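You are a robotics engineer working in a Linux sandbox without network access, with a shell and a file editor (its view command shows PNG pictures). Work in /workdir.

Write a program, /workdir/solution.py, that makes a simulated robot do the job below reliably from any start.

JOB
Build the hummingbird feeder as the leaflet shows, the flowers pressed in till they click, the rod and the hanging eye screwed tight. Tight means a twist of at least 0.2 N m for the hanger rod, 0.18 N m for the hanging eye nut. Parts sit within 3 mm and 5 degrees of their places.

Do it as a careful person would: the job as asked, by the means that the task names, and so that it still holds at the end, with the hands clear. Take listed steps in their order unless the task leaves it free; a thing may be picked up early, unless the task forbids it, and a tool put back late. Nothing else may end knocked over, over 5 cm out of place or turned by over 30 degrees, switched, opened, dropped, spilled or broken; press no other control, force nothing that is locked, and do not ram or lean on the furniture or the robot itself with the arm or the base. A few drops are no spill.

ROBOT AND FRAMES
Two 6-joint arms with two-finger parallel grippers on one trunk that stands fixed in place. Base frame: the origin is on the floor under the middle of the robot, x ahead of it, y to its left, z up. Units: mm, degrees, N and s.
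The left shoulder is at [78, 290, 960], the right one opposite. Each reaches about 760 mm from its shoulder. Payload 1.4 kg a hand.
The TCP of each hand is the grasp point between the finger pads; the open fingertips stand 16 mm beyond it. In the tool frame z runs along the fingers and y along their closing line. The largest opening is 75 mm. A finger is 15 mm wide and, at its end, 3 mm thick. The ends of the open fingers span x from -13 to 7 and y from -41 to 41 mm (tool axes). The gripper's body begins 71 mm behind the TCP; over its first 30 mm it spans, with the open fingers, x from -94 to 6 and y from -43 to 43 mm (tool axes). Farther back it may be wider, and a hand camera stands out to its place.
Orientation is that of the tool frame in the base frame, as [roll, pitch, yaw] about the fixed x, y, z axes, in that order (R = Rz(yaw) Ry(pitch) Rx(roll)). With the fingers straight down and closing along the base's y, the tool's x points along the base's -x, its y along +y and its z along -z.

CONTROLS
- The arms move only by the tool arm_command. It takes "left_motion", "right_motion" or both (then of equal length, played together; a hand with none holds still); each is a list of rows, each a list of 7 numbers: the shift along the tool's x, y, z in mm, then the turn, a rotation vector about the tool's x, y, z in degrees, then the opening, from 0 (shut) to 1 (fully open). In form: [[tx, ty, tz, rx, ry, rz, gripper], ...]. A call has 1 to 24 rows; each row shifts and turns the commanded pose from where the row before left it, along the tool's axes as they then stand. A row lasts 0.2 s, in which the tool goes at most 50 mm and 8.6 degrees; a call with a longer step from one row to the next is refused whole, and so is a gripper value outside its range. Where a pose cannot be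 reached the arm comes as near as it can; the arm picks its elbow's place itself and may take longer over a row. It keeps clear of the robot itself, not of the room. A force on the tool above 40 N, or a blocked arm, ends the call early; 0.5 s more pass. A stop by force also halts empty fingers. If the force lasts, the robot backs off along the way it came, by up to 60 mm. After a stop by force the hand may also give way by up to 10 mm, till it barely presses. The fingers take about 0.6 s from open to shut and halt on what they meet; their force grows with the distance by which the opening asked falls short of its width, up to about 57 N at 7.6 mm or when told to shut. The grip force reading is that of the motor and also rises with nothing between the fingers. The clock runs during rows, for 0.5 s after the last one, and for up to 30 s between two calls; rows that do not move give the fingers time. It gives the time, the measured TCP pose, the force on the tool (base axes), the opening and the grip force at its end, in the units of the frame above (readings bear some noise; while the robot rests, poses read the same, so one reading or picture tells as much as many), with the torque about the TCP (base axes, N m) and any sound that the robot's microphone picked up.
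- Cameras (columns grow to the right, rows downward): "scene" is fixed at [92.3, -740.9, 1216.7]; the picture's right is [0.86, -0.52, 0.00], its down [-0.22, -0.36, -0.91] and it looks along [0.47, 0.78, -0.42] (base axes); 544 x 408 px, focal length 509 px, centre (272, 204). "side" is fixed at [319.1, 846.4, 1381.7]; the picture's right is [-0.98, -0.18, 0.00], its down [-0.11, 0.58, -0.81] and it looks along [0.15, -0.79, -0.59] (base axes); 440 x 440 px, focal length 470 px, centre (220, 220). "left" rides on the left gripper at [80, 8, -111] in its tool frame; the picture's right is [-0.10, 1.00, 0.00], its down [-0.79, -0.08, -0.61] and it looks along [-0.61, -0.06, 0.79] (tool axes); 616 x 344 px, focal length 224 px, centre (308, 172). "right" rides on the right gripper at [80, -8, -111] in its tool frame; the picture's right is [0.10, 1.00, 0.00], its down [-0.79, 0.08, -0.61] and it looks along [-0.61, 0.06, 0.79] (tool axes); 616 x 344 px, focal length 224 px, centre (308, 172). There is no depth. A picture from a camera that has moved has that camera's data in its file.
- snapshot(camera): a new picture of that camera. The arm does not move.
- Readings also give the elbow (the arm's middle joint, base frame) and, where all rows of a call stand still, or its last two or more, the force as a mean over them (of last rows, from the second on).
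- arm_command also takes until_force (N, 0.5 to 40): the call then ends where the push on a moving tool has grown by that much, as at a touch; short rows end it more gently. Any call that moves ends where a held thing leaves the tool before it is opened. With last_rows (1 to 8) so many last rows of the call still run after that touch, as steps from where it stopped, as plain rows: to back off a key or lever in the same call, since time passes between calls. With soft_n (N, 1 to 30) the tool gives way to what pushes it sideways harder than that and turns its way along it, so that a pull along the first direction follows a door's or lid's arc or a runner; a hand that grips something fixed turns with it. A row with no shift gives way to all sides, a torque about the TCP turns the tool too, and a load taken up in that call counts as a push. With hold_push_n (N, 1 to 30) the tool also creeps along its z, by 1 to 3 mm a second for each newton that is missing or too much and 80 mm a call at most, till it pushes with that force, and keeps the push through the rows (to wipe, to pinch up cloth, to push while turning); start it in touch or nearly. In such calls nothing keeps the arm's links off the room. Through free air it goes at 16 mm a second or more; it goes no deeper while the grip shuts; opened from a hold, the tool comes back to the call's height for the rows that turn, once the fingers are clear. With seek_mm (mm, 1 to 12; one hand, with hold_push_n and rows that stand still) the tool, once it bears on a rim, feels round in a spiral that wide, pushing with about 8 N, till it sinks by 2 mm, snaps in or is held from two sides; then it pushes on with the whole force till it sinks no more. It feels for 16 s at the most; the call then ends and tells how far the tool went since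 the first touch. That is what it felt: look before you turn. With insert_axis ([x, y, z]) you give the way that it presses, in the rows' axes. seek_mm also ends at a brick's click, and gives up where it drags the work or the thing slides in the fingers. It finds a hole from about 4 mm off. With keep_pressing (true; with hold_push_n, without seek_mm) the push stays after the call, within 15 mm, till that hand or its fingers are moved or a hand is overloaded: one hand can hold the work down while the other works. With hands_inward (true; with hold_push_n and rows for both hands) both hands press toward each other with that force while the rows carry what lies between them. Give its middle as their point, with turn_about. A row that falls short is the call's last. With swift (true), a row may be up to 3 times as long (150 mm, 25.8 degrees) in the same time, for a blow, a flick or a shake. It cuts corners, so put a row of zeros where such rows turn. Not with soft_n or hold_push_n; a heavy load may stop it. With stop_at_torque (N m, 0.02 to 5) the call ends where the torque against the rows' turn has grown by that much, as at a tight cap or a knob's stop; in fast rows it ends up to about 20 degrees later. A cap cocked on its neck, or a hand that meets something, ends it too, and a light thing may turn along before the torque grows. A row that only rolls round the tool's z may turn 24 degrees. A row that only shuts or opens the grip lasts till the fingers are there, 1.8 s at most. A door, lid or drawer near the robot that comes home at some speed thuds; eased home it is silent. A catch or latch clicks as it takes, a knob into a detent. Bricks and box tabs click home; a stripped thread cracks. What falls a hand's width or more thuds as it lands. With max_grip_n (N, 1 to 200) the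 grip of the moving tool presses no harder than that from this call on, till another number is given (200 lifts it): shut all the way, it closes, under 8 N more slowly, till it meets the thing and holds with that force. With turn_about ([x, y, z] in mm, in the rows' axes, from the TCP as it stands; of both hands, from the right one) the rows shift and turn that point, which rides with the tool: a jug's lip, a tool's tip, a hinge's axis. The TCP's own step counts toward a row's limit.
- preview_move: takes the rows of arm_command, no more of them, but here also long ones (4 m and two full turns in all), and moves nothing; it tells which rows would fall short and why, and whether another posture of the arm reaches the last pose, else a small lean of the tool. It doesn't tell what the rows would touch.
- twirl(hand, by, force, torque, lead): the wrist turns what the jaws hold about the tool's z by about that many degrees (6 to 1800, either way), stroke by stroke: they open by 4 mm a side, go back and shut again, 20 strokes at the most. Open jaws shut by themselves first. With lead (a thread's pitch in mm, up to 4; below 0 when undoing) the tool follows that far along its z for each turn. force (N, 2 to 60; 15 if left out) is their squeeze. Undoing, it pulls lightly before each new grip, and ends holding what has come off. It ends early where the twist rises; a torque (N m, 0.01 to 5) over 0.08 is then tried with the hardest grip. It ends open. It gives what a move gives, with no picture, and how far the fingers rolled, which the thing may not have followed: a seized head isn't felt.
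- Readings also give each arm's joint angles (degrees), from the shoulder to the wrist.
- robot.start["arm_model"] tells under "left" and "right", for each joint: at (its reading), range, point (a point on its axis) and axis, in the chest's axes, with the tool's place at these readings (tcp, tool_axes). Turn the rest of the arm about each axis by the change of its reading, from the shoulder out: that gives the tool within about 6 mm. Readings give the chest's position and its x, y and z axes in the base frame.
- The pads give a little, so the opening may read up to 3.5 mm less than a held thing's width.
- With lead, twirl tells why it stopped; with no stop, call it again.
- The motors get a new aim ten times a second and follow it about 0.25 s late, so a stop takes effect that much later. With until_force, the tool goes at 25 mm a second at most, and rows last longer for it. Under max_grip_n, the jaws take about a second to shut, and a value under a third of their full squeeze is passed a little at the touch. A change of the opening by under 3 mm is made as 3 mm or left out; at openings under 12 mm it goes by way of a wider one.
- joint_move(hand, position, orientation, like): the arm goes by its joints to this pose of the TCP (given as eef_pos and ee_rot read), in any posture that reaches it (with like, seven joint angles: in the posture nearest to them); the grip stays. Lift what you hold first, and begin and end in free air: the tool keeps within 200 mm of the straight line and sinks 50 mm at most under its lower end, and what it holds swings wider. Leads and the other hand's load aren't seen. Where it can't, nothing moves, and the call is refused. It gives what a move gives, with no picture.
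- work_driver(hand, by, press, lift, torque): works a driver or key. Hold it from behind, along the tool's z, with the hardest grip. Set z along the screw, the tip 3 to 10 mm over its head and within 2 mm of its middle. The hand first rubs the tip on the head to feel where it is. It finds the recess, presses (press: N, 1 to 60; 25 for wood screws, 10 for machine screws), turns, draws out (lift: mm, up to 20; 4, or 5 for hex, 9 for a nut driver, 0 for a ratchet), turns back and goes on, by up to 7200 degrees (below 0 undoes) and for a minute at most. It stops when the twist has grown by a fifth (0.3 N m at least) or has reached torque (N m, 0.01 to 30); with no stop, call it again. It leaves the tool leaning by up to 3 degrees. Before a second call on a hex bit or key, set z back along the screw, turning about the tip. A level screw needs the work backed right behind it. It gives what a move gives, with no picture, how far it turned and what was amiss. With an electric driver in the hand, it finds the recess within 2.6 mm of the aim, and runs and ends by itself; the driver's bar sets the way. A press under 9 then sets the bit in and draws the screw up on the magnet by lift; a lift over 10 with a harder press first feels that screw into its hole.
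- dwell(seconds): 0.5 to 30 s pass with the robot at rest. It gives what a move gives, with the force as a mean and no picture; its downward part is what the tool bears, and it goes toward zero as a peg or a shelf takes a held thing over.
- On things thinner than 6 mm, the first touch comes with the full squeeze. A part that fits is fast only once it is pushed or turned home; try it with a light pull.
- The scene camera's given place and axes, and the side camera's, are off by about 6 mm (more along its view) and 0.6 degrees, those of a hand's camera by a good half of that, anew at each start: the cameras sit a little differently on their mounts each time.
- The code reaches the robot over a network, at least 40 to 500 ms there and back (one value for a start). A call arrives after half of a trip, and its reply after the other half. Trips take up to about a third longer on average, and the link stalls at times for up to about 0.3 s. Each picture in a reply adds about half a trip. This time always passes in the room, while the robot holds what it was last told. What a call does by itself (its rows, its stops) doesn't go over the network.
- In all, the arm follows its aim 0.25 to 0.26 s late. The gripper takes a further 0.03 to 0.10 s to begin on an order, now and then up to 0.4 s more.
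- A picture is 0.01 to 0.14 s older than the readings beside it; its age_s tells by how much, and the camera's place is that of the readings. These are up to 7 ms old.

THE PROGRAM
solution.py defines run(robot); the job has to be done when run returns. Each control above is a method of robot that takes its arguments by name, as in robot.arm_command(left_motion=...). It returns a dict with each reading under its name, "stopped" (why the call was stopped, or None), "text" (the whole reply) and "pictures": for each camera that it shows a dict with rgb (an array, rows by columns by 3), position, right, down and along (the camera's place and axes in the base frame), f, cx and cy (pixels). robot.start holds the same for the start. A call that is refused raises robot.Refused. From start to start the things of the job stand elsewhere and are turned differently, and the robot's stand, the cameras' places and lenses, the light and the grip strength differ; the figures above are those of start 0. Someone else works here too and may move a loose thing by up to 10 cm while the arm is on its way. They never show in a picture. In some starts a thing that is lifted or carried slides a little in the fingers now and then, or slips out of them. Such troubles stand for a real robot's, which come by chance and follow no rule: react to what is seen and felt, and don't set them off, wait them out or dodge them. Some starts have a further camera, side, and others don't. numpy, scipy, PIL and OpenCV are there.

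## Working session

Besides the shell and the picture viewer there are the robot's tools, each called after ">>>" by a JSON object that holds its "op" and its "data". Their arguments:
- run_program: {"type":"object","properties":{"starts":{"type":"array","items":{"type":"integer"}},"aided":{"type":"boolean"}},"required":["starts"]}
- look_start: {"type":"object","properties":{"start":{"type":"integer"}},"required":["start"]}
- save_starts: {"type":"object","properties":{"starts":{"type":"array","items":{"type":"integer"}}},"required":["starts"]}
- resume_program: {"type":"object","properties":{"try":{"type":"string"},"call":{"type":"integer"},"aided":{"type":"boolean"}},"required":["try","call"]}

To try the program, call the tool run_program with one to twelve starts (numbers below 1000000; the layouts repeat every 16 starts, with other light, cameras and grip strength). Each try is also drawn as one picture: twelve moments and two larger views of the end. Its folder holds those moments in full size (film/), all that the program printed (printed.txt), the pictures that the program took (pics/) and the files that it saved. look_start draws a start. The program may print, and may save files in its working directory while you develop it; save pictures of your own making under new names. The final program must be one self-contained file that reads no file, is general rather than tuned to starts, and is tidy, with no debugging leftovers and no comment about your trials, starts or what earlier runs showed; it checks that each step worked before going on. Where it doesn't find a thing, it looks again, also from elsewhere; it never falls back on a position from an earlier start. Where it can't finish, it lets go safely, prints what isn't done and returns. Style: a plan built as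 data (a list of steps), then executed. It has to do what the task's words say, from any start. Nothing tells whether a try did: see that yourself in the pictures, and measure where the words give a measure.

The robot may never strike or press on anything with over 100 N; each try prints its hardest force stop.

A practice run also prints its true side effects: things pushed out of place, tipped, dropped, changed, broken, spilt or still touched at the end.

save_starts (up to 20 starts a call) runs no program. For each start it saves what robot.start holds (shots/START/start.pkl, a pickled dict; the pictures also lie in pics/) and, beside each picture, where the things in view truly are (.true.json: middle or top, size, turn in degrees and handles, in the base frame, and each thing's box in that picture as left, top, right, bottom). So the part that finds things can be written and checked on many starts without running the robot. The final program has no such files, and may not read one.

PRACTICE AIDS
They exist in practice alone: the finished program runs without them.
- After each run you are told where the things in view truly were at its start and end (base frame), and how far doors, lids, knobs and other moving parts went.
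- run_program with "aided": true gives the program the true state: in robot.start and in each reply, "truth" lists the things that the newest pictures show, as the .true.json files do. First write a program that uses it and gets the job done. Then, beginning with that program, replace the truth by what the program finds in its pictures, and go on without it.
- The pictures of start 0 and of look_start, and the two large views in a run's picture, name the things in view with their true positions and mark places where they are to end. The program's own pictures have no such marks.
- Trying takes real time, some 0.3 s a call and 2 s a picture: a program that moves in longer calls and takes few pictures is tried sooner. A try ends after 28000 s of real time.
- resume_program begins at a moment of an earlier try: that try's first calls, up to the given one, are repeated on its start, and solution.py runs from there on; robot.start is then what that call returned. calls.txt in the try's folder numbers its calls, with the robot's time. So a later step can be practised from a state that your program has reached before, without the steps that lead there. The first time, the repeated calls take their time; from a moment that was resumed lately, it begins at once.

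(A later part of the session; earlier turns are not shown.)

```bash
cd /workdir/dev; cat src/i_looking.py
```

```text
# ---------------------------------------------------------------- looking

# Hand, place of the TCP, azimuth and pitch from which its camera sees a stretch of the table.
LOOKOUTS = [('left', 330, 370, 1000, 5, 0), ('left', 470, 300, 975, 0, 12), ('right', 330, -270, 1000, 0, 0),
            ('right', 470, -200, 975, 8, 12), ('left', 450, 140, 970, -15, 12), ('right', 420, -60, 970, 20, 12),
            ('left', 320, 150, 995, -15, -3), ('right', 460, -380, 970, -8, 12), ('left', 440, 460, 970, 15, 12),
            ('right', 300, -80, 995, 20, -3)]
ASIDE = {'left': (250, 420, 990), 'right': (250, -380, 990)}

# How far a held part may have slid down between the fingers, and by how much it may have swung.
SLIPS = [(0, 0), (0, 11), (0, -11), (7, 0), (15, 0), (23, 0), (-6, 0), (0, 24), (0, -24), (8, 14), (8, -14)]
NEARBY = [np.zeros(3), *60 * around(np.arange(6) * 60)]


class Looker:
    """Moves the hands about and keeps track of the parts."""

    def __init__(self, robot):
        self.robot, self.world = robot, World()
        self.left, self.right = self.hands = [Hand(robot, self.world, side) for side in ('left', 'right')]
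        self.parts = self.world.parts
        for name in PARTS:
            self.parts[name] = Body(self.world, None, np.eye(4), np.zeros(6), name.split()[0])
        self.basin, self.attempt = self.parts['basin'], 0

    def other(self, hand):
        return self.right if hand is self.left else self.left

    def built(self):
        """What shows where the build stands, the best marks first. The basin counts until the cover hides it."""
        return [part for part in map(self.parts.get, ('ring', 'roof', 'cover', 'rod', 'cup')) if part.fitted] or [self.basin]

    def study(self, picture, parts):
        """Measures those of the parts that the picture shows; returns the quality for each one that it confirms.

        Once one mounted part fits well, the others have to agree with it.
        """
        seen = {}
        for part in dict.fromkeys(mark for part in parts for mark in (self.built() if part is self.basin else [part])):
            anchored = part.fitted and any(mark.fitted and fit > 0.7 for mark, fit in seen.items())
            slack, gate = (0, 25) if anchored else (3.0 if part.parent is None else 1.5, 60)
            quality = part.known and self.world.track(picture, part, slack, gate=gate)
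            may_slip = part.parent is picture.camera.parent and not in_thread(part)
            if may_slip and quality < 0.45 and self.world.outline(picture, part, 8)[1] > 0.25:
                quality = self.regain(picture, part) or quality
            if quality:
                settle(self.world, part.parent if part.fitted else part)
                seen[part] = quality
            self.trace('study', picture.camera.parent.side, part.kind, round(float(quality), 2), quiet=True)
        return seen

    def regain(self, picture, part):
        """Looks for a held part along the ways in which it may slide and swing between the fingers."""
        local, down = part.local, unit(-part.parent.pose[2, :3] * (1, 0, 1))

        def trial(slide, swing):
            part.put_at(frame(slide * down, rot((0, swing, 0))) @ local, [2.5, 0.5, 3, 1.5, 5, 1.5])
            return self.world.track(picture, part, 0)
        found = self.world.best_of(part, (partial(trial, *slip) for slip in SLIPS), 0.6, 0.75)
        self.trace('regain', part.kind, round(found, 2), gap(local, part.local))
        return found

    def refind(self, picture, shifts):
        """Looks for the whole build about each of the shifts, in case it has been moved or has turned."""
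        local, keyed = self.basin.local, [part for part in self.built() if part.shape.symmetry]

        def trial(mark, shift):
            self.basin.put_at(frame(shift) @ local, [25, 25, 1, 0.3, 0.3, 0])
            for least in (0.2, 0.5):
                quality = self.world.track(picture, mark, 4, least)
                self.basin.loosen([4, 4, 0, 0, 0, 0])
                if quality and keyed:
                    self.basin.put_at(self.basin.local @ spin(self.world.turn_to_fit(picture, keyed[0])), [4, 4, 1, 0.3, 0.3, 3])
            return quality * ramp(self.world.outline(picture, mark, 8)[1], 0.1, 0.25)
        found = self.world.best_of(self.basin, (partial(trial, mark, shift) for mark in self.built()[:2] for shift in shifts), 0.55, 0.7)
        self.trace('refind', round(found, 2), gap(local, self.basin.local))
        return found

    def sightings(self, picture):
        """The shifts that would bring the build to where the picture shows something like its best mark."""
        mark = self.built()[0]
        middle = put(mark.pose, mark.shape.middle)
        return [patch_point(self.world, picture, pixel, middle[2] - self.basin.place[2]) - middle for pixel, _ in patches(self.world, picture, mark)]

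    def landmarks(self, picture):
        """The parts on the table that the picture shows, the largest first."""
        eye = picture.camera.pose
        near = [part for part in self.world.things() if not part.carried and (part in self.built() or not part.fitted and part is not self.basin)
                and picture.within(put(inv(eye), part.place)) and norm(part.place - eye[:3, 3]) < PATCHES[part.kind].farthest - 40]
        return sorted(near, key=lambda part: norm(part.place - eye[:3, 3]) / part.shape.size)

    def confirm(self, picture, part):
        """Measures a loose part; where it fits poorly or would float, tries the other ways in which it may rest there."""
        quality = self.world.track(picture, part, 3.0)
        trust = 0 if afloat(self.world, part) else 0.8 * quality if self.attempt else quality
        if trust < 0.72 and part.shape.radius < 30 and self.world.outline(picture, part, 8)[1] > 0.45:
            pixel = picture.pixel(put(inv(picture.camera.pose) @ part.pose, STANCES[part.kind][0].seen * UP))
            if self.world.best_of(part, stances(self.world, picture, part, pixel), max(trust, PATCHES[part.kind].least - 0.05), 0.78):
                quality, part.level = 1.0, False
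        self.trace('confirm', part.kind, round(float(quality), 2), part.place, angle(part.pose[:3, 2], UP))
        return quality > 0.45 and not drawn(picture, part, put(part.pose, part.shape.middle))

    def overview(self, hand, wanted=None):
        """Checks all that the hand's camera shows against what is believed, and looks for what is missing. Returns the picture."""
        picture = hand.picture()
        if hand.width > 40 and not hand.held:
            self.world.track(picture, hand)
        for part in self.landmarks(picture):
            loose = part.parent is None
            if self.confirm(picture, part) if part is wanted and loose else self.study(picture, [part]):
                part.sure = True
                settle(self.world, part)
            elif loose and (part is wanted or self.world.outline(picture, part, 8)[1] > 0.7):
                part.sure = False
        small = sorted((part for part in self.world.things() if part.kind in ('flower', 'nut')),
                       key=lambda part: (part.parent is None, part.kind == 'nut', part is not wanted, not part.sure))
        for i, part in enumerate(small):
            if part.parent is None and any(twin.known and norm(twin.place - part.place) < 20 for twin in small[:i]):
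                part.known = part.sure = False
        find(self.world, picture)
        return picture

    def look(self, hand, *parts):
        return self.study(hand.picture(), parts)

    def spot_build(self, pictures):
        """Measures the build, and looks farther afield if its wide parts fit poorly. Returns whether they are seen."""
        def quality():
            seen = [self.study(picture, self.built()) for picture in pictures]
            return max(marks.get(part, 0) for marks in seen for part in self.built() if part.shape.radius > 50)
        best = quality()
        if best < 0.5 and any(self.refind(picture, NEARBY) for picture in pictures[::-1]):
            best = quality()
        self.basin.sure = best > 0
        return self.basin.sure

    def pictures(self, hand):
        return [hand.picture(), self.other(hand).picture()]

    def measure(self, hand, part, pictures=None):
        """Measures the build and the part that goes onto it, with the cameras of both hands."""
        pictures = pictures or self.pictures(hand)
        if not self.spot_build(pictures):
            raise Trouble('the basin is not where it was')
        for picture in pictures if part not in self.built() else ():
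            self.study(picture, [part])

    def jostle(self, part):
        """Allows for what a touch may have done to the build and to the part between the fingers."""
        self.basin.loosen([0.7, 0.7, 0, 0, 0, 0.5])
        part.loosen([0.4, 0.1, 0.4, 0.6, 1.0, 0.3])

    def stand_aside(self, hand):
        self.move(hand, frame(ASIDE[hand.side], pointing(0, 0)), yielding=True)

    def make_room(self, hand, *poses):
        """Sends the other hand aside if it is in the way of this one at any of the tool poses."""
        other = self.other(hand)
        points = np.concatenate([hand.cloud(hand.reach(pose)[0]) for pose in poses])
        if other.clearance(other.pose[None], points, other.width)[0][0] < 45:
            self.stand_aside(other)

    def move(self, hand, pose, yielding=False):
        """Takes the tool to a pose by a free way. Unless it yields to the other hand, that one makes room."""
        other, (q, room) = self.other(hand), hand.reach(pose)
        if room < -2:
            raise Trouble('the %s arm does not reach' % hand.side)
        if not yielding:
            self.make_room(hand, pose)
        for attempt in range(3):
            spare, path = hand.route(q)
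            if (attempt or spare < -5) and not yielding and norm(other.pose[:3, 3] - ASIDE[other.side]) > 50:
                self.stand_aside(other)
                spare, path = hand.route(q)
            if spare < -5:
                spare, path = max((spare, path), hand.detour(q), key=lambda way: way[0])
            self.trace('move', hand.side, pose[:3, 3], angle(pose[:3, 2], -UP), 'spare', spare, attempt, quiet=spare > 0 and not attempt)
            if spare < -12:
                raise Trouble('there is no free way for the %s arm' % hand.side)
            hand.travel(path, 60 if hand.held else 80)
            if np.abs(hand.q - q).max() < 3.5:
                return
        raise Trouble('the %s arm does not get there' % hand.side)

    def lookout(self, side, x, y, z, azimuth, pitch):
        """Looks out from there, or from higher up if the build is in the way. Returns the picture, if there is one."""
        hand = getattr(self, side)
        poses = frame([(x - 0.6 * up, y, z + up) for up in (0, 40, 80, 120)], pointing(azimuth, pitch))
        poses = poses[(hand.clearance(poses, hand.obstacles(arms=False), OPEN)[0] > 30) & (hand.reach(poses)[1] > 0)]
        if len(poses) and not hand.held:
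            hand.grip = 1.0
            self.move(hand, poses[0])
            return self.overview(hand)

    def survey(self):
        for count, lookout in enumerate(LOOKOUTS):
            if count >= 4 and all(part.sure for part in self.parts.values() if part.shape.radius > 20):
                break
            self.lookout(*lookout)

    def view_pose(self, hand, point, distances, pitches, points, target=None, slope=-0.42):
        """A pose from which this hand's camera sees the point, with the gripper clear of the points. Each attempt gets another one."""
        azimuth, mount = heading(point - hand.chain.points[0]), hand.camera.local
        for distance in distances:
            for pitch in pitches:
                for turn in np.roll((0, 15, -15, 35, -35), self.attempt):
                    R = pointing(azimuth + turn, pitch)
                    eye = point - distance * R @ mount[:3, :3] @ unit(np.array([0, slope, 1]))
                    pose = frame(eye - R @ mount[:3, 3], R)
                    if hand.reach(pose)[1] > 4 and (target is None or self.world.past_parts(eye, point[None], target).all()):
                        near, low = hand.clearance(pose[None], points, OPEN)
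                        if near[0] > 50 and low[0] > self.world.board + 40:
                            return pose

    def viewers(self, point, target=None, distances=(230, 270, 320, 380)):
        """Takes one free hand after the other to where its camera sees the point from close by."""
        for hand in sorted(self.hands, key=lambda hand: norm(point - hand.chain.points[0])):
            pose = self.view_pose(hand, point, distances, (10, 22, 35, 0), hand.obstacles(arms=False), target)
            if pose is not None and not hand.held:
                hand.grip = 1.0
                self.move(hand, pose)
                yield hand

    def inspect(self, point, part):
        """Looks for the part at a point, from close by."""
        part.sure = False
        for hand in self.viewers(point + 10 * UP, part):
            self.overview(hand, part)
            break
        return part.sure

    def pin_down(self, point, part):
        """Inspects the point, and then the place where the part has turned up if that is some way off."""
        return self.inspect(point, part) and (norm(part.place - point) < 60 or self.inspect(part.place, part))

    def locate_build(self):
        """Finds the basin with what is mounted on it: about where it was last seen, else from the lookouts."""
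        if self.basin in self.built():
            return self.locate(self.basin)
        for lookout in [None] + LOOKOUTS:
            picture = lookout and self.lookout(*lookout)
            if not lookout or picture and self.refind(picture, [np.zeros(3)] + self.sightings(picture)):
                if any(self.spot_build([hand.picture()]) for hand in self.viewers(self.basin.place + 50 * UP, distances=(270, 320, 380))):
                    return
        raise Trouble('the feeder is nowhere to be seen')

    def locate(self, part):
        """Finds a loose part: where it was last seen, else at whatever looked like it, else from the lookouts."""
        if part.known and self.pin_down(part.place, part):
            return
        part.hand_to(None)
        checked = []
        for lookout in [None] + LOOKOUTS:
            if lookout:
                self.lookout(*lookout)
            leads = sorted((lead for lead in self.world.leads if lead[1] == part.kind), key=lambda lead: -lead[0])
            self.world.leads = [lead for lead in self.world.leads if lead[1] != part.kind]
            fresh = [point for _, _, point in leads if all(norm(point - old) > 60 for old in checked)]
            for point in [part.place] if part.sure else fresh[:2]:
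                if part.sure or all(norm(point - old) > 60 for old in checked):
                    checked.append(point)
                    if self.pin_down(point, part):
                        return
        self.world.doubted.clear()
        raise Trouble('the %s is nowhere to be seen' % part.kind)

    def doubt(self, part):
        """Takes what was thought to be the part for something else, unless the part then turns up nowhere."""
        self.world.doubted.append(part.place)
        part.known = part.sure = False

    def watch(self, hand, point, *poses):
        """Puts the other hand where its camera sees the build up to the point, clear of this hand's poses."""
        other, foot = self.other(hand), self.basin.place + 45 * UP
        points = np.concatenate([other.obstacles()] + [hand.cloud(hand.reach(pose)[0]) for pose in poses])
        distances = np.array([220, 260, 310, 370, 430]) + 0.25 * abs(point[2] - foot[2])
        pose = self.view_pose(other, (point + foot) / 2, distances, (45, 35, 25, 53, 60), points, slope=-0.33)
        if pose is not None and norm(gap(other.pose, pose)[:3]) > 25:
            other.grip = 1.0
            with suppress(Trouble):
                self.move(other, pose, yielding=True)
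        if pose is None or norm(gap(other.pose, pose)[:3]) > 25:
            self.make_room(hand, *poses)
```

```bash
cd /workdir/dev; cat src/h_grasps.py; cat fk.sh; cat fs.py; cat e7.py; ls
```

```text
# ---------------------------------------------------------------- choosing grasps

# Where on its axis a part is held and how wide it is there, how low the fingertips may go, how far the TCP stays
# back, how hard the fingers press, every how many degrees the part offers them a grip, and how far the TCP lies beside it.
Hold = namedtuple('Hold', 'height width floor depth force every beside', defaults=[15, 1.5])
HOLDS = {'cover': Hold(21, 25.6, 11.5, 4, 35), 'ring': Hold(10, 37.2, 2.5, 4, 30), 'flower': Hold(22, 30.5, 13.5, 5, 42, 60, 3.5),
         'rod': Hold(106, 5.6, 84, 0, 40), 'roof': Hold(35, 26.8, 26.5, 4, 35), 'cup': Hold(16, 51.5, 3, 3, 20),
         'nut': Hold(8, 26, 2, 8, 40), 'basin': Hold(64, 6.6, 58.3, 4, 57)}
STEM_HOLD = Hold(9, 16, -np.inf, 12, 25, beside=0)
SHAFT_HOLD = Hold(45, 7.6, 24, 0, 40)
ANY_HOLD = Hold(12, 46, 3, 4, 20, beside=0)

# How uncertain a hand's camera is about the distance of a small part in that hand, and how much it usually errs.
MISJUDGED = {'flower': (1.5, -1.8), 'nut': (1.5, 0.0)}
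AZIMUTHS = np.arange(24) * 15.0

# A part is set down at pose, turned by one of turns; it comes from rise above, and is then screwed on by twist.
# A firm goal needs the grip that the part offers. The fingers should not lean by more than lean; to spare them
# that, the part may be left tilted by as much as it rights itself.
Goal = namedtuple('Goal', 'pose turns rise twist firm lean rights', defaults=[0, False, 90, 0])
Grasp = namedtuple('Grasp', 'cost hand hold tool turn opening')


def upright(pose):
    return angle(pose[:3, 2], UP) < 30


def on_its_head(pose):
    return angle(pose[:3, 2], UP) > 150


def hold_for(part, pose, goal):
    """A flower on its head is held by its stem, and a rod that is to stay lying near its heavy end."""
    if on_its_head(pose):
        return STEM_HOLD
    return SHAFT_HOLD if part.kind == 'rod' and not upright(goal.pose) else HOLDS[part.kind]


def footprint(part, pose):
    """The point of the table right under the middle of a part."""
    return np.append(put(pose, part.shape.middle)[:2], put(pose, part.shape.cloud)[:, 2].min())


def tip_height(poses, opening=0.0):
    return put(poses, [(x, y, TIP) for x in (6.4, -5.5) for y in (opening / 2, -opening / 2)])[..., 2].min(-1)


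def grips(hold, pitches, first=0.0):
    """Tool poses in the part's frame, by azimuth and pitch, each as deep as the fingertips may go."""
    poses = frame(hold.height * UP, pointing(first + AZIMUTHS[:, None], pitches[None, :])) @ frame((hold.beside, 0, 0))
    depth = np.clip((hold.floor - tip_height(poses)) / np.maximum(-poses[..., 2, 2], 0.3), hold.depth, 12.5)
    return poses @ frame(-depth[..., None] * UP)


def strain(hand, poses, *further):
    """A cost for each tool pose, infinite unless the arm reaches it and the further poses that belong to it."""
    cost, down = np.full(poses.shape[:-2], np.inf), poses[..., 2, 2] < 0.1
    if down.any():
        q, room = hand.reach(poses[down])
        for pose in further:
            good = room > 3
            if good.any():
                room[good] = np.minimum(room[good], hand.reach(pose[down][good])[1])
        lean = angle(poses[down][:, :3, 2], -UP)
        cost[down] = np.where(room > 3, 3.5 * ramp(room, 18, 3) ** 2 + (lean / 35) ** 2 + (q[:, 5] / 110) ** 2 + ((q[:, 4] - 90) / 50) ** 2, np.inf)
    return cost


def placing_strain(hand, goal, tools):
    poses = goal.pose @ tools
    return strain(hand, poses, raised(poses, goal.rise), *([goal.pose @ spin(-goal.twist) @ tools] if goal.twist else []))


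def crowding(hand, pose, points, width, floor, own=()):
    """A cost for how near the gripper comes to things, at the pose and on its way there."""
    near, low = hand.clearance(pose @ frame(np.outer((0, -15, -35), UP)), points, width)
    palm = min(put(pose, block.corners)[:, 2].min() for block in PALM + FINGER[2:]) - hand.world.board
    if len(own) and hand.clearance(pose[None], own, width)[0][0] < 1 or near.min() < 2.5 or low[0] < floor + 1.5 or palm < 8:
        return np.inf
    return 3 * ramp(near.min(), 10, 2.5) ** 2 + 2 * ramp(palm, 25, 8) ** 2


def spared(pitch, goal):
    """By how much a part that rights itself is left tilted, so that the gripper stays clear of the table."""
    return np.clip(pitch - np.clip(pitch, -30, 40), -goal.rights, goal.rights)


def best_grasp(hand, part, hold, pose, goal, others):
    """The best way for a hand to take the part from the pose to the goal, clear of the points in others."""
    floor = put(pose, part.shape.cloud)[:, 2].min()
    pitches = np.arange(-30, 61, 7.5) if upright(pose) else np.arange(-130, 131, 7.5) + 180 * on_its_head(pose)
    tools = grips(hold, pitches, 0 if upright(pose) else heading(pose[2, :3]))
    shallower = np.clip(floor + 2.5 - tip_height(pose @ tools, hold.width + 22), 0, 11)
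    tools = tools @ frame(-shallower[..., None] * UP)
    taking, take = pose @ tools, np.full(tools.shape[:2], np.inf)
    askew = AZIMUTHS[:, None] % (hold.every if upright(pose) or on_its_head(pose) else 180) > 0
    offered = ~(askew & goal.firm) & (np.abs(taking[..., 2, 1]) < 0.55)
    take[offered] = strain(hand, taking[offered], raised(taking[offered], 35))
    take += 3 * askew + (shallower / 2.5) ** 2 + hand.failures(taking) ** 2
    if np.isinf(take.min()):
        return None
    place, steps = np.full(take.shape, np.inf), np.round(np.asarray(goal.turns) / 15).astype(int)
    useful = np.any([np.roll(np.isfinite(take), step, 0) for step in steps], 0)
    placed = grips(hold, pitches - spared(pitches, goal)) if goal.rights else tools
    place[useful] = placing_strain(hand, goal, placed[useful])
    place += ((pitches - 12) / 45) ** 2 * upright(goal.pose) + (np.maximum(pitches - goal.lean, 0) / 4) ** 2
    place += (spared(pitches, goal) / 20) ** 2
    costs = take[:, None] + place[(np.arange(24)[:, None] + steps) % 24]
    own = put(pose, part.shape.cloud[norm(part.shape.cloud[:, :2]) > hold.width / 2 + 3])
    openings, fetching, leaving, best = ((min(OPEN, hold.width + 20), 0), (hold.width + 11, 2.2)), {}, {}, None
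    for index in np.argsort(costs, axis=None)[:1500]:
        i, k, j = np.unravel_index(index, costs.shape)
        cost, n = costs[i, k, j], (i + steps[k]) % 24
        if not np.isfinite(cost) or best and cost > best.cost - 0.1:
            break
        if (i, j) not in fetching:
            fetching[i, j] = min((crowding(hand, taking[i, j], others, width, floor, own) + extra, width) for width, extra in openings)
        if np.isfinite(fetching[i, j][0]) and (n, j) not in leaving:
            leaving[n, j] = crowding(hand, goal.pose @ placed[n, j], others, hold.width + 8, hand.world.board - BOARD)
        cost += fetching[i, j][0] + leaving.get((n, j), 0)
        if np.isfinite(cost) and (best is None or cost < best.cost):
            best = Grasp(cost, hand, hold, tools[i, j], goal.turns[k], fetching[i, j][1])
    return best


def righted(hand, goal):
    """The held part's pose in the tool once it has righted itself."""
    local = hand.held.local
    return moved(local, np.eye(6)[4] * -spared(heading(-local[[2, 0], 2]), goal))


def best_turn(hand, goal):
    """The turn at which the hand best sets down what it holds, as that now sits between its fingers."""
    tools, others = spin(np.array(goal.turns)) @ inv(righted(hand, goal)), hand.obstacles(arms=False)
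    costs = [cost + min(5, crowding(hand, goal.pose @ tool, others, hand.width + 8, hand.world.board - BOARD)) if cost < np.inf else cost
             for cost, tool in zip(placing_strain(hand, goal, tools), tools)]
    return goal.turns[np.argmin(costs)] if min(costs) < np.inf else None
#!/bin/bash
# fk.sh eN.py layouts... : compact dry runs
cd /workdir/dev; KEYS=${KEYS:-'TROUBLE,relay,stroke ,fetch nut,spare -'} python3 fake.py "$@" 2>&1 | grep -v "spare -[0-3]\.\|spare -0" | sed 's/np.float64//g; s/ before.*//; s/^\[[0-9 ]*\] *//' | cut -c1-130 | uniq | awk '{printf "%s; ", $0} /^==/{print ""}'
import sys,re
for n in sys.argv[1:]:
    o=[]; L=open(f'/tmp/fake/start{n}/log.txt').read().replace('np.float64','')
    for l in L.split('\n'):
        l=re.sub(r'^\[[0-9 ]*\] *','',l); w=l.split()
        if not w: continue
        f=lambda s:re.findall(r'-?[0-9.]+',s)
        if w[0]=='fetch':
            m=re.search(r"\('(.).*?, \(?([0-9.]+)\)?, (-?\d+)",l); o.append(f"{w[1][:3]}:{m[1]}{m[3]}°/{m[2]}" if m else w[1][:3]+':None')
        elif w[0]=='relay': p=f(l[l.index('['):]); o.append(f"→{w[2][0]}({float(p[0]):.0f},{float(p[1]):.0f}{'' if w[-1]=='True' else ',lying'})")
        elif w[0]=='carry': o.append(f'CARRY {w[1][0]}{float(w[3]):.0f}°')
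        elif w[0]=='stroke': o.append(f'[{w[1][0]}{float(w[2]):.0f}° span {float(w[3])-float(w[4]):.0f}]')
        elif w[0]=='leg' and not o[-1].startswith('max'): o.append(f'max{float(w[-1]):.0f}N')
        elif w[0]=='TROUBLE': o.append('!!'+l[18:])
        elif w[0]=='move' and float(w[-1])<-4: o.append(f'spare{w[-1]}')
        elif 'Error' in l: o.append(l)
    print(n,' '.join(o),re.findall(r'\[\d+ (\d+)\]',L)[-1]+'s')
LIMIT=13500
def _print(*a): R0.say('TROUBLE',*a,'' if sys.exc_info()[0] in (Trouble,None) else traceback.format_exc()); os.path.exists('trouble.pkl') or open('trouble.pkl','wb').write(dumps(R0.b))
def run(robot):
    global R0
    R0,b=fresh(robot); globals()['print']=_print
    try:
        for i,step in enumerate(PLAN):
            if 'flower' in step.text and START in SKIP: continue
            ok=carry_out(b,step); R0.mark(f'{i}'); R0.say('STEP',step.text,ok)
            if not ok and step.needed and 'flower' not in step.text: return
        b.clear_hands(); R0.say('DONE')
    except (Exception,Timeout): R0.say(traceback.format_exc())
SKIP=()
an1.py
an3.py
an4.py
cache
cal0.py
cal1.py
cal2.py
cal3.py
cal3r.py
cal4.py
cal5.py
core.py
devlib.py
dv.py
e1.py
e10.py
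e11.py
e2.py
e3.py
e4.py
e5.py
e6.py
e7.py
e8.py
e9.py
ed.py
ep.py
ev.py
fake.py
fe.py
final.py
fing.py
fk.sh
fs.py
ft.py
fv.py
id.pkl
id1.py
id2.py
id3.py
jd.py
kin0.py
layouts.pkl
lg
m1.py
mc.py
mk.sh
mos.py
n1.py
n2.py
n3.py
n4.py
n5.py
n6.py
n7.py
n8.py
n9.py
nutdata.py
nuts.py
nuttest.py
rp.py
show2.py
solution_v10.py
solution_v8.py
solution_v9.py
src
src_v10
src_v2
src_v3
src_v3b
src_v3c
src_v4
src_v5
src_v5a
src_v6
src_v7
src_v8
src_v9
t1.py
t2.py
t3.py
t4.py
t_a.py
v0.py
x1.py
x2.py
x3.py
x4.py
xlib.py
```

```bash
cd /workdir/dev; echo ----; cat rp.py; echo ----; cat fake.py; echo; head -5 ../runs/027_start442/calls.txt; ls ../runs/027_start442/pics | head
```

```text
----
from dv import *
import re,os
np.set_printoptions(precision=1,suppress=True,linewidth=200)
def segs(run,kind):
    """(first snapshot before the grasp, end) for each insertion"""
    o=[];t=None
    for l in open(f'/workdir/runs/{run}/log.txt'):
        m=re.match(r'\[(\d+) ',l)
        if not m: continue
        n=int(m[1])
        if f'took {kind}' in l: t=n
        elif t and (' dipped ' in l): 
            if not o or o[-1][0]!=t: o.append([t,n])
        elif ' took ' in l: t=None
    return o
def cut(run,kind):
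    f=f'/tmp/seg_{run}_{kind}.pkl'
    if not os.path.exists(f):
        S=segs(run,kind); out=[[] for _ in S]
        for e in entries(run):
            for k,(a,b) in enumerate(S):
                if a<=e[1]<=b: out[k].append(e if e[1]==a else e[:4]+(None,))
        pickle.dump(out,open(f,'wb'))
    return pickle.load(open(f,'rb'))
def play(seg,other=True,keep=None,bias=(0,0),loose=None):
    b=loads(seg[0][4]); hand=b.left if b.left.held else b.right; part=hand.held; Q=[]; b.world.forget(hand.misjudged,*bias)
    if loose: part.loosen(loose)
    for e in seg:
        if e[0]=='arm_command':
            for a in b.hands: a.read(e[3])
        elif e[2]['camera']!='scene':
            h=getattr(b,e[2]['camera'])
            if h is hand or other:
                p=Picture(h.camera,e[3]['pictures'][h.side]); b.study(p,b.built()); seen=b.study(p,[part]); Q.append((h is hand,bool(seen)))
                if keep is not None: keep[h is hand]=p
        else:
            m=min([Mount(part,k) for k in range(4)] if part.kind=='flower' else [Mount(part)],key=lambda m:m.aside); T=e[3]['truth']; B=[t for t in T if t['name']==NAME['basin']][0]['centre']
            mid=put(part.pose,part.shape.middle)-put(b.basin.pose,b.basin.shape.middle)
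            t=min([t for t in T if t['name']==NAME[part.kind]],key=lambda t:norm(np.subtract(t['centre'],B)-mid))
            d=mid-np.subtract(t['centre'],B); x=unit(hand.pose[:3,0]*[1,1,0]); Q=np.array(Q)
            return b,np.array([d@x,d@np.cross(UP,x),d[2],m.tilt,t['tilt'],Q[~Q[:,0],1].sum()])
def allsegs(kind,starts=(0,3,4,6,7,11),r='016'):
    return [(s,g) for s in starts for g in cut(f'{r}_start{s}',kind)]
----
from dv import *
import traceback,core
Looker.trace=Hand.trace=core._tr
class Fake:
    Refused=RuntimeError
    def __init__(s,n):
        s.start=pickle.load(open(f'/workdir/shots/{n}/start.pkl','rb')); s.k={h:Chain(s.start,h) for h in ('left','right')}; s.q={h:k.zero.copy() for h,k in s.k.items()}; s.T={h:k.tool for h,k in s.k.items()}; s.c=dict(s.q); s.t=0; s.w={h:75. for h in s.k}; s.b=None
    def reading(s):
        r=dict(time=s.t,stopped=None,text='',truth=[])
        for h,k in s.k.items():
            T=k.links(s.q[h])[0]; r.update({h+'_eef_pos':T[:3,3],h+'_ee_rot':Rotation.from_matrix(T[:3,:3]).as_euler('xyz',degrees=True),h+'_joint angles':np.insert(s.q[h],2,0),h+'_grip_width':s.w[h],h+'_contact_force':[0,0,0],h+'_ft_torque':[0,0,0],h+'_finger_force':0})
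        return r
    def arm_command(s,**kw):
        for h,k in s.k.items():
            for row in kw.get(h+'_motion',[]):
                assert norm(np.array(row[:3]))<(150 if kw.get('swift') else 50) and norm(np.array(row[3:6]))<(25.8 if kw.get('swift') else 8.6),row
                s.T[h]=s.T[h]@frame(row[:3],rot(row[3:6])); s.c[h]=k.solve(s.T[h],s.c[h])[0]; L=k.loads(s.q[h]); f=FRICTION[0]+FRICTION[1]*abs(L)
                s.q[h]=np.clip(s.q[h],s.c[h]-SAG*L-f,s.c[h]-SAG*L+f); s.t+=.2; s.w[h]=row[6]*75
        s.t+=.7; return s.reading()
    def snapshot(s,camera): s.t+=.3; return dict(text='',pictures={camera:s.start['pictures'][camera]})
def placed(n):
    F=Fake(n); b=Builder(F); th=truth(n); fl=[t for t in th if t['name']==NAME['flower']]
    for name,p in b.parts.items():
        ts=fl[int(name[-1])-1:][:1] if p.kind=='flower' else [t for t in th if t['name']==NAME[p.kind]]
        if not ts: continue
        t=ts[0]; R=rot(t['yaw']*UP)@rot((t['tilt'],0,0))
        for k,P in pickle.load(open('/workdir/dev/layouts.pkl','rb'))[n].items():
            if k.split()[0]==p.kind!='nut' and norm(put(P,p.shape.middle)-t['centre'])<12 and abs(angle(P[:3,2],UP)-t['tilt'])<10: R=P[:3,:3]
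        p.put_at(frame(t['centre']-R@p.shape.middle,R),[1]*6); p.known=True
    import os
    for m in filter(None,os.environ.get('MOVE','').split(';')):
        k,x,y=m.split(','); p=b.parts[k]; p.put_at(frame((float(x),float(y),p.place[2]),p.pose[:3,:3]))
    return F,b
def dry(n,path,show=False):
    """runs an experiment on the kinematic fake, without pictures"""
    import core,os
    F,b=placed(n); os.makedirs(f'/tmp/fake/start{n}',exist_ok=True); os.chdir(f'/tmp/fake/start{n}'); g=vars(core); g['START']=n; exec(open('/workdir/dev/'+path).read(),g)
    R=Rec(F); R.b=b; b.robot=R; t0=time.process_time()
    for h in b.hands: h.robot=R
    for p in b.parts.values(): p.sure=True
    K=type(b); K.study=lambda s,pic,parts:{p:.8 for p in parts if p.known}
    def ov(s,h,wanted=None):
        h.picture()
        for p in s.world.things(): p.sure=True
    K.overview=ov; World.track=lambda *a,**k:.8; World.turn_to_fit=lambda *a:0.; Rec.mark=lambda s,name:s.say('CHECKPOINT',name)
    sf=Hand.set_fingers
    def set_fingers(s,w,force=None):
        if w==0:
            d,w=min([(norm(put(p.pose,H[p.kind].height*UP)-s.pose[:3,3]),H[p.kind].width-1) for p in b.world.things() for H in (HOLDS,KNOBS) if p.kind in H])
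        return sf(s,w,force)
    Hand.set_fingers=set_fingers; Hand.lead_for=lambda s,q,f,point=None:np.zeros(6)
    pr=Hand.press
    def press(s,point,force): pr(s,point,force); s.sounds+='snap'*int(force>20)
    Hand.press=press; Hand.twist=property(lambda s:.4*any(p.fitted and p.kind in THREADED and Mount(p).height<.6 and norm(put(p.pose,KNOBS[p.kind].height*UP)-s.pose[:3,3])<15 for p in b.world.things()))
    def most(s):
        J=s.chain.jacobian(s.q)[1]; lag=J@(-J[2]/np.radians(1000)/STIFFNESS); return min(105/norm(lag[:3]),18/norm(lag[3:]))
    Hand.most_push=most
    st=K.start_thread
    def start_thread(s,h,m):
        pose=h.pose; st(s,h,m); h.line(raised(h.pose,pose[2,3]-h.pose[2,3])); return True
    K.start_thread=start_thread
    g['fresh']=lambda robot:(R,b); g['resume']=lambda robot,path:(R,b); g['run'](F)
    t=open('log.txt').read(); L=t.split('\n')
    return '\n'.join(l for l in L if show and '      .' not in l or any(k in l for k in KEYS))+('\n'+t[-500:] if 'Traceback' in t and 'gave up' not in t else '')+f'\n== {n} {F.t:.0f}s cpu {time.process_time()-t0:.0f}'
KEYS=os.environ.get('KEYS','TROUBLE,relay,stroke ').split(',')
def _d(n): return dry(int(n),sys.argv[1],n.startswith('0') and len(n)>1)
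if __name__=='__main__':
    from multiprocessing import Pool
    with Pool(2,maxtasksperchild=1) as P:
        for o in P.imap(_d,sys.argv[2:]): sys.stdout.write(o+'\n')

1 2.5 s arm_command
2 2.8 s snapshot
3 12.5 s arm_command
4 12.8 s snapshot
5 17.9 s arm_command
000_left.json
000_left.png
000_right.json
000_right.png
000_scene.json
000_scene.png
000_side.json
000_side.png
002_left.json
002_left.png
```

```bash
cd /workdir/dev; cat src/f_finding.py; grep -n "slipped" -B12 -A8 src/g_hand.py src/e_arm.py | cut -c1-200
```

```text
# ---------------------------------------------------------------- finding the parts

FLOWERS = ['flower 1', 'flower 2', 'flower 3', 'flower 4']
PARTS = ['basin', 'ring', 'cover', 'roof', 'cup', *FLOWERS, 'rod', 'nut']
TABLE = np.array([(230, -620), (790, 760)])
FAR_SIDE = 640.0

# How a part may rest: its tilt, the height of its origin, how far the tilt may be off, the height on its axis
# of the patch that shows, and by how much better a rare stance has to fit.
Stance = namedtuple('Stance', 'tilt lift give seen rare', defaults=[0.0])
STANCES = {'basin': [Stance(0, 0, 3, 34)], 'ring': [Stance(0, 0, 4, 8), Stance(16, 23, 6, 8)],
           'cover': [Stance(0, 0, 4, 14), Stance(18, 21, 6, 14)],
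           'roof': [Stance(0, 0, 4, 21), Stance(22, 28, 6, 21)], 'cup': [Stance(0, 0, 6, 14), Stance(20, 4, 6, 14)],
           'flower': [Stance(0, 0, 3, 21), Stance(61, 3, 5, 21), Stance(180, 23.3, 3, 21)],
           'rod': [Stance(0, 0, 2, 30), Stance(0, 0, 2, 8), Stance(92, 14.5, 3, 40), Stance(92, 14.5, 3, 8)],
           'nut': [Stance(90, 12, 8, 10), Stance(0, 0, 3, 12), Stance(112, 13, 6, 10, 0.08)]}

# The least and the largest area of a part's patch, how far off it can be made out, and how well it has to fit.
Patch = namedtuple('Patch', 'low high farthest least', defaults=[0.6])
PATCHES = {'basin': Patch(2500, 22000, 650), 'ring': Patch(900, 6000, 650), 'cover': Patch(3500, 22000, 650),
           'roof': Patch(3500, 26000, 650), 'cup': Patch(600, 4500, 560), 'flower': Patch(250, 1500, 520),
           'rod': Patch(350, 3000, 560), 'nut': Patch(100, 1200, 520, 0.48)}


def height_rows(world, part):
    rows = part.jacobian()[2:3].copy()
    rows[0, world.table] -= 1
    return rows


def afloat(world, part):
    """Whether a loose part, as it is believed to lie, would rest on neither the board nor the table."""
    return not -BOARD - 6 < put(part.pose, part.shape.cloud)[:, 2].min() - world.board < 7


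def settle(world, part):
    """Uses that a loose part stands level on the board or on the table, once the pictures leave no doubt."""
    if part.level or part.parent:
        return
    pose, J = part.pose, part.jacobian()
    stance = min(STANCES[part.kind], key=lambda stance: abs(stance.tilt - angle(pose[:3, 2], UP)))
    lying = stance.tilt % 180 > 0
    if not lying:
        rows, misses = J[3:5] / 0.15, np.degrees(np.cross(pose[:3, 2], UP))[:2] * np.sign(pose[2, 2]) / 0.15
        if world.surprise(rows, misses) > 12:
            return
        world.learn(rows, misses)
    rows = height_rows(world, part)
    above, doubt = part.place[2] - stance.lift - world.board, np.sqrt(rows @ world.spread @ rows.T).item()
    for level in (0, -BOARD):
        if abs(above - level) < 2.5 * doubt + 0.7 and (doubt < 1.6 or level == 0 and part.shape.radius > 50):
            give = 1.0 if lying else 0.25
            world.learn(rows / give, np.array([level - above]) / give)
            part.level = True
            return


def patch_point(world, picture, pixel, height):
    eye = picture.camera.pose
    ray = eye[:3, :3] @ picture.ray(pixel)
    return eye[:3, 3] + ray * (world.board + height - eye[2, 3]) / min(ray[2], -1e-3)


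def resting_pose(world, picture, pixel, stance, turn):
    R = rot(turn * UP) @ rot((stance.tilt, 0, 0))
    return frame(patch_point(world, picture, pixel, stance.lift + R[2, 2] * stance.seen) - R[:, 2] * stance.seen, R)


def try_stance(world, picture, part, pixel, stance, turn):
    """Fits the part to a patch, supposing that it rests in that stance. Returns how well that went."""
    lying = stance.tilt % 180 > 0
    turning = 12 if lying else 4 if part.shape.symmetry else 0
    part.put_at(resting_pose(world, picture, pixel, stance, turn), [40, 40, 40, stance.give, stance.give, turning])
    world.learn(height_rows(world, part) / 4, np.array([-0.5]))
    start, near = world.state.copy(), np.zeros(len(world.state))
    near[part.at[:2]] = (0.25 * part.shape.size + 1) ** 2
    world.search(picture, part, np.diag(near))
    if part.shape.radius > 50:
        start = world.state.copy()
        world.refine(picture, part, start, world.spread, (9, 9, 5))
    if part.shape.symmetry and not lying:
        part.base = part.base @ spin(world.turn_to_fit(picture, part))
    fit = world.refine(picture, part, start, world.spread, (4, 4, 2, 2))
    shown = world.outline(picture, part, 4)[1]
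    if fit is None or shown < 0.45:
        return 0.0
    world.state = start
    doubt = stance.rare + 0.012 * world.surprise(fit.rows, fit.misses)
    if stance.tilt:
        doubt += 0.12 * ramp(norm(part.place - picture.camera.place), 200, 400) + 0.4 * (1 - shown) * (part.kind == 'nut')
    world.learn(fit.rows, fit.misses)
    return fit.quality - doubt


def likely_turns(world, picture, part, pixel, stance):
    """The two most likely headings of a part that lies on its side."""
    turns, scores = np.arange(0, 360, 15.0), []
    shifts = np.stack(np.meshgrid(*[np.arange(-9, 9.1, 1.5)] * 2, 0), -1).reshape(-1, 3) @ picture.camera.pose[:3, :3]
    for turn in turns:
        C = inv(picture.camera.pose) @ resting_pose(world, picture, pixel, stance, turn)
        scores.append(picture.scores(C, whole_outline(part.shape.contours, inv(C)[:3, 3], 3 / picture.f), shifts, 1.3).max())
    first = np.argmax(scores)
    return turns[first], turns[np.argmax(np.where(np.abs((turns - turns[first] + 180) % 360 - 180) > 40, scores, 0))]


def stances(world, picture, part, pixel):
    """A trial for each way in which the part may rest at that pixel."""
    for stance in STANCES[part.kind]:
        for turn in likely_turns(world, picture, part, pixel, stance) if stance.tilt % 180 else (0,):
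            yield partial(try_stance, world, picture, part, pixel, stance, turn)


def explained(world, picture, pixel, colour):
    """Whether a patch belongs to a part that is already accounted for."""
    eye = picture.camera.pose
    ray = eye[:3, :3] @ picture.ray(pixel)
    for part in world.things():
        alike = colour in (part.shape.colour, 'brass') and (part.kind, colour) != ('ring', 'brass')
        if part.sure and alike or (part.kind, colour) == ('rod', 'yellow'):
            if norm(np.cross(put(part.pose, part.shape.cloud) - eye[:3, 3], ray)).min() < 7 or (
                    part.kind == 'ring' and norm(np.cross(part.place - eye[:3, 3], ray)) < 30):
                return True
    return False


def spots(picture, part):
    """Pixels at which the part may be, each with the least and the largest distance that suits what shows there."""
    low, high, farthest, _ = PATCHES[part.kind]
    if part.kind == 'nut':
        return [(pixel, near, far) for radius, near, far in ((8, 0, 320), (5, 320, farthest)) for pixel in picture.glints(radius)]
    scales = ((pixel, picture.f / np.sqrt(area * picture.ray(pixel)[2] ** 3)) for pixel, area in picture.blobs(part.shape.colour))
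    return [(pixel, scale * np.sqrt(low), min(scale * np.sqrt(high), farthest)) for pixel, scale in scales]


def drawn(picture, part, point):
    """Whether what looks like a small part at the point is a drawing on the leaflet, which stands at the table's far side."""
    seen = put(inv(picture.camera.pose), point)
    return part.shape.radius < 30 and point[0] > FAR_SIDE and picture.on_paper(picture.pixel(seen), max(seen[2], 20))


def patches(world, picture, part):
    """The patches in the picture whose colour, size and place suit the part."""
    eye = picture.camera.place
    for pixel, near, far in spots(picture, part):
        point = patch_point(world, picture, pixel, 15)
        if (near < norm(point - eye) < far and (point[:2] > TABLE[0]).all() and (point[:2] < TABLE[1]).all()
                and all(norm(point - spot) > 50 for spot in world.doubted) and not drawn(picture, part, point)
                and not explained(world, picture, pixel, part.shape.colour)
                and (part.kind != 'nut' or world.in_sight(eye, point + 12 * around([0, 120, 240]), part).all())):
            yield pixel, point


def find(world, picture):
    """Looks all over the picture for the loose parts whose place is not sure. Poor fits are kept as leads."""
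    def missing(kind):
        return [part for part in world.parts.values() if part.kind == kind and not part.sure and part.parent is None]

    for kinds in (['basin'], ['ring'], ['cover', 'roof'], ['cup'], ['rod'], ['flower'], ['nut']):
        options = []
        for part in [part for kind in kinds for part in missing(kind)[:1]]:
            before = part.base, world.state, world.spread
            for pixel, point in patches(world, picture, part):
                score = world.best_of(part, stances(world, picture, part, pixel), 0, 0.78)
                part.base, world.state, world.spread = before
                options.append((score - 0.1 * part.known * ramp(norm((point - part.place)[:2]), 0, 100), score, part.kind, pixel, point))
        for _, score, kind, pixel, point in sorted(options, key=lambda option: -option[0]):
            if missing(kind) and not explained(world, picture, pixel, SHAPES[kind].colour):
                part = min(missing(kind), key=lambda part: norm(part.place - point) if part.known else 60)
                least = PATCHES[kind].least
                if score > least and world.best_of(part, stances(world, picture, part, pixel), least - 0.1, 0.78):
                    part.known, part.sure, part.level = True, True, False
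                    settle(world, part)
                else:
                    world.leads.append((score, kind, point))
src/g_hand.py-70-        if (norm(rows[:, :3]) > 49).any() or (norm(rows[:, 3:6]) > 8.5).any():
src/g_hand.py-71-            options['swift'] = True
src/g_hand.py-72-        for first in range(0, len(rows), 24):
src/g_hand.py-73-            self.reading = self.robot.arm_command(**{self.side + '_motion': rows[first:first + 24].tolist()}, **options)
src/g_hand.py-74-            self.sounds += str(self.reading.get('heard') or '')
src/g_hand.py-75-            for arm in self.world.arms:
src/g_hand.py-76-                arm.read(self.reading)
src/g_hand.py-77-            if self.reading['stopped']:
src/g_hand.py-78-                self.command = self.q.copy()
src/g_hand.py-79-                break
src/g_hand.py-80-        if self.held and self.width < max(self.held_width - 6, 0.3 * self.held_width):
src/g_hand.py-81-            part = self.lose()
src/g_hand.py:82:            raise Trouble('the %s slipped out' % part.kind)
src/g_hand.py-83-        return not self.reading['stopped']
src/g_hand.py-84-
src/g_hand.py-85-    def lose(self):
src/g_hand.py-86-        part, self.held = self.held, None
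src/g_hand.py-87-        part.hand_to(None)
src/g_hand.py-88-        part.put_at(raised(part.pose, self.world.board - put(part.pose, part.shape.cloud)[:, 2].min()), [20, 20, 5, 10, 10, 0])
src/g_hand.py-89-        part.sure = False
src/g_hand.py-90-        return part
```

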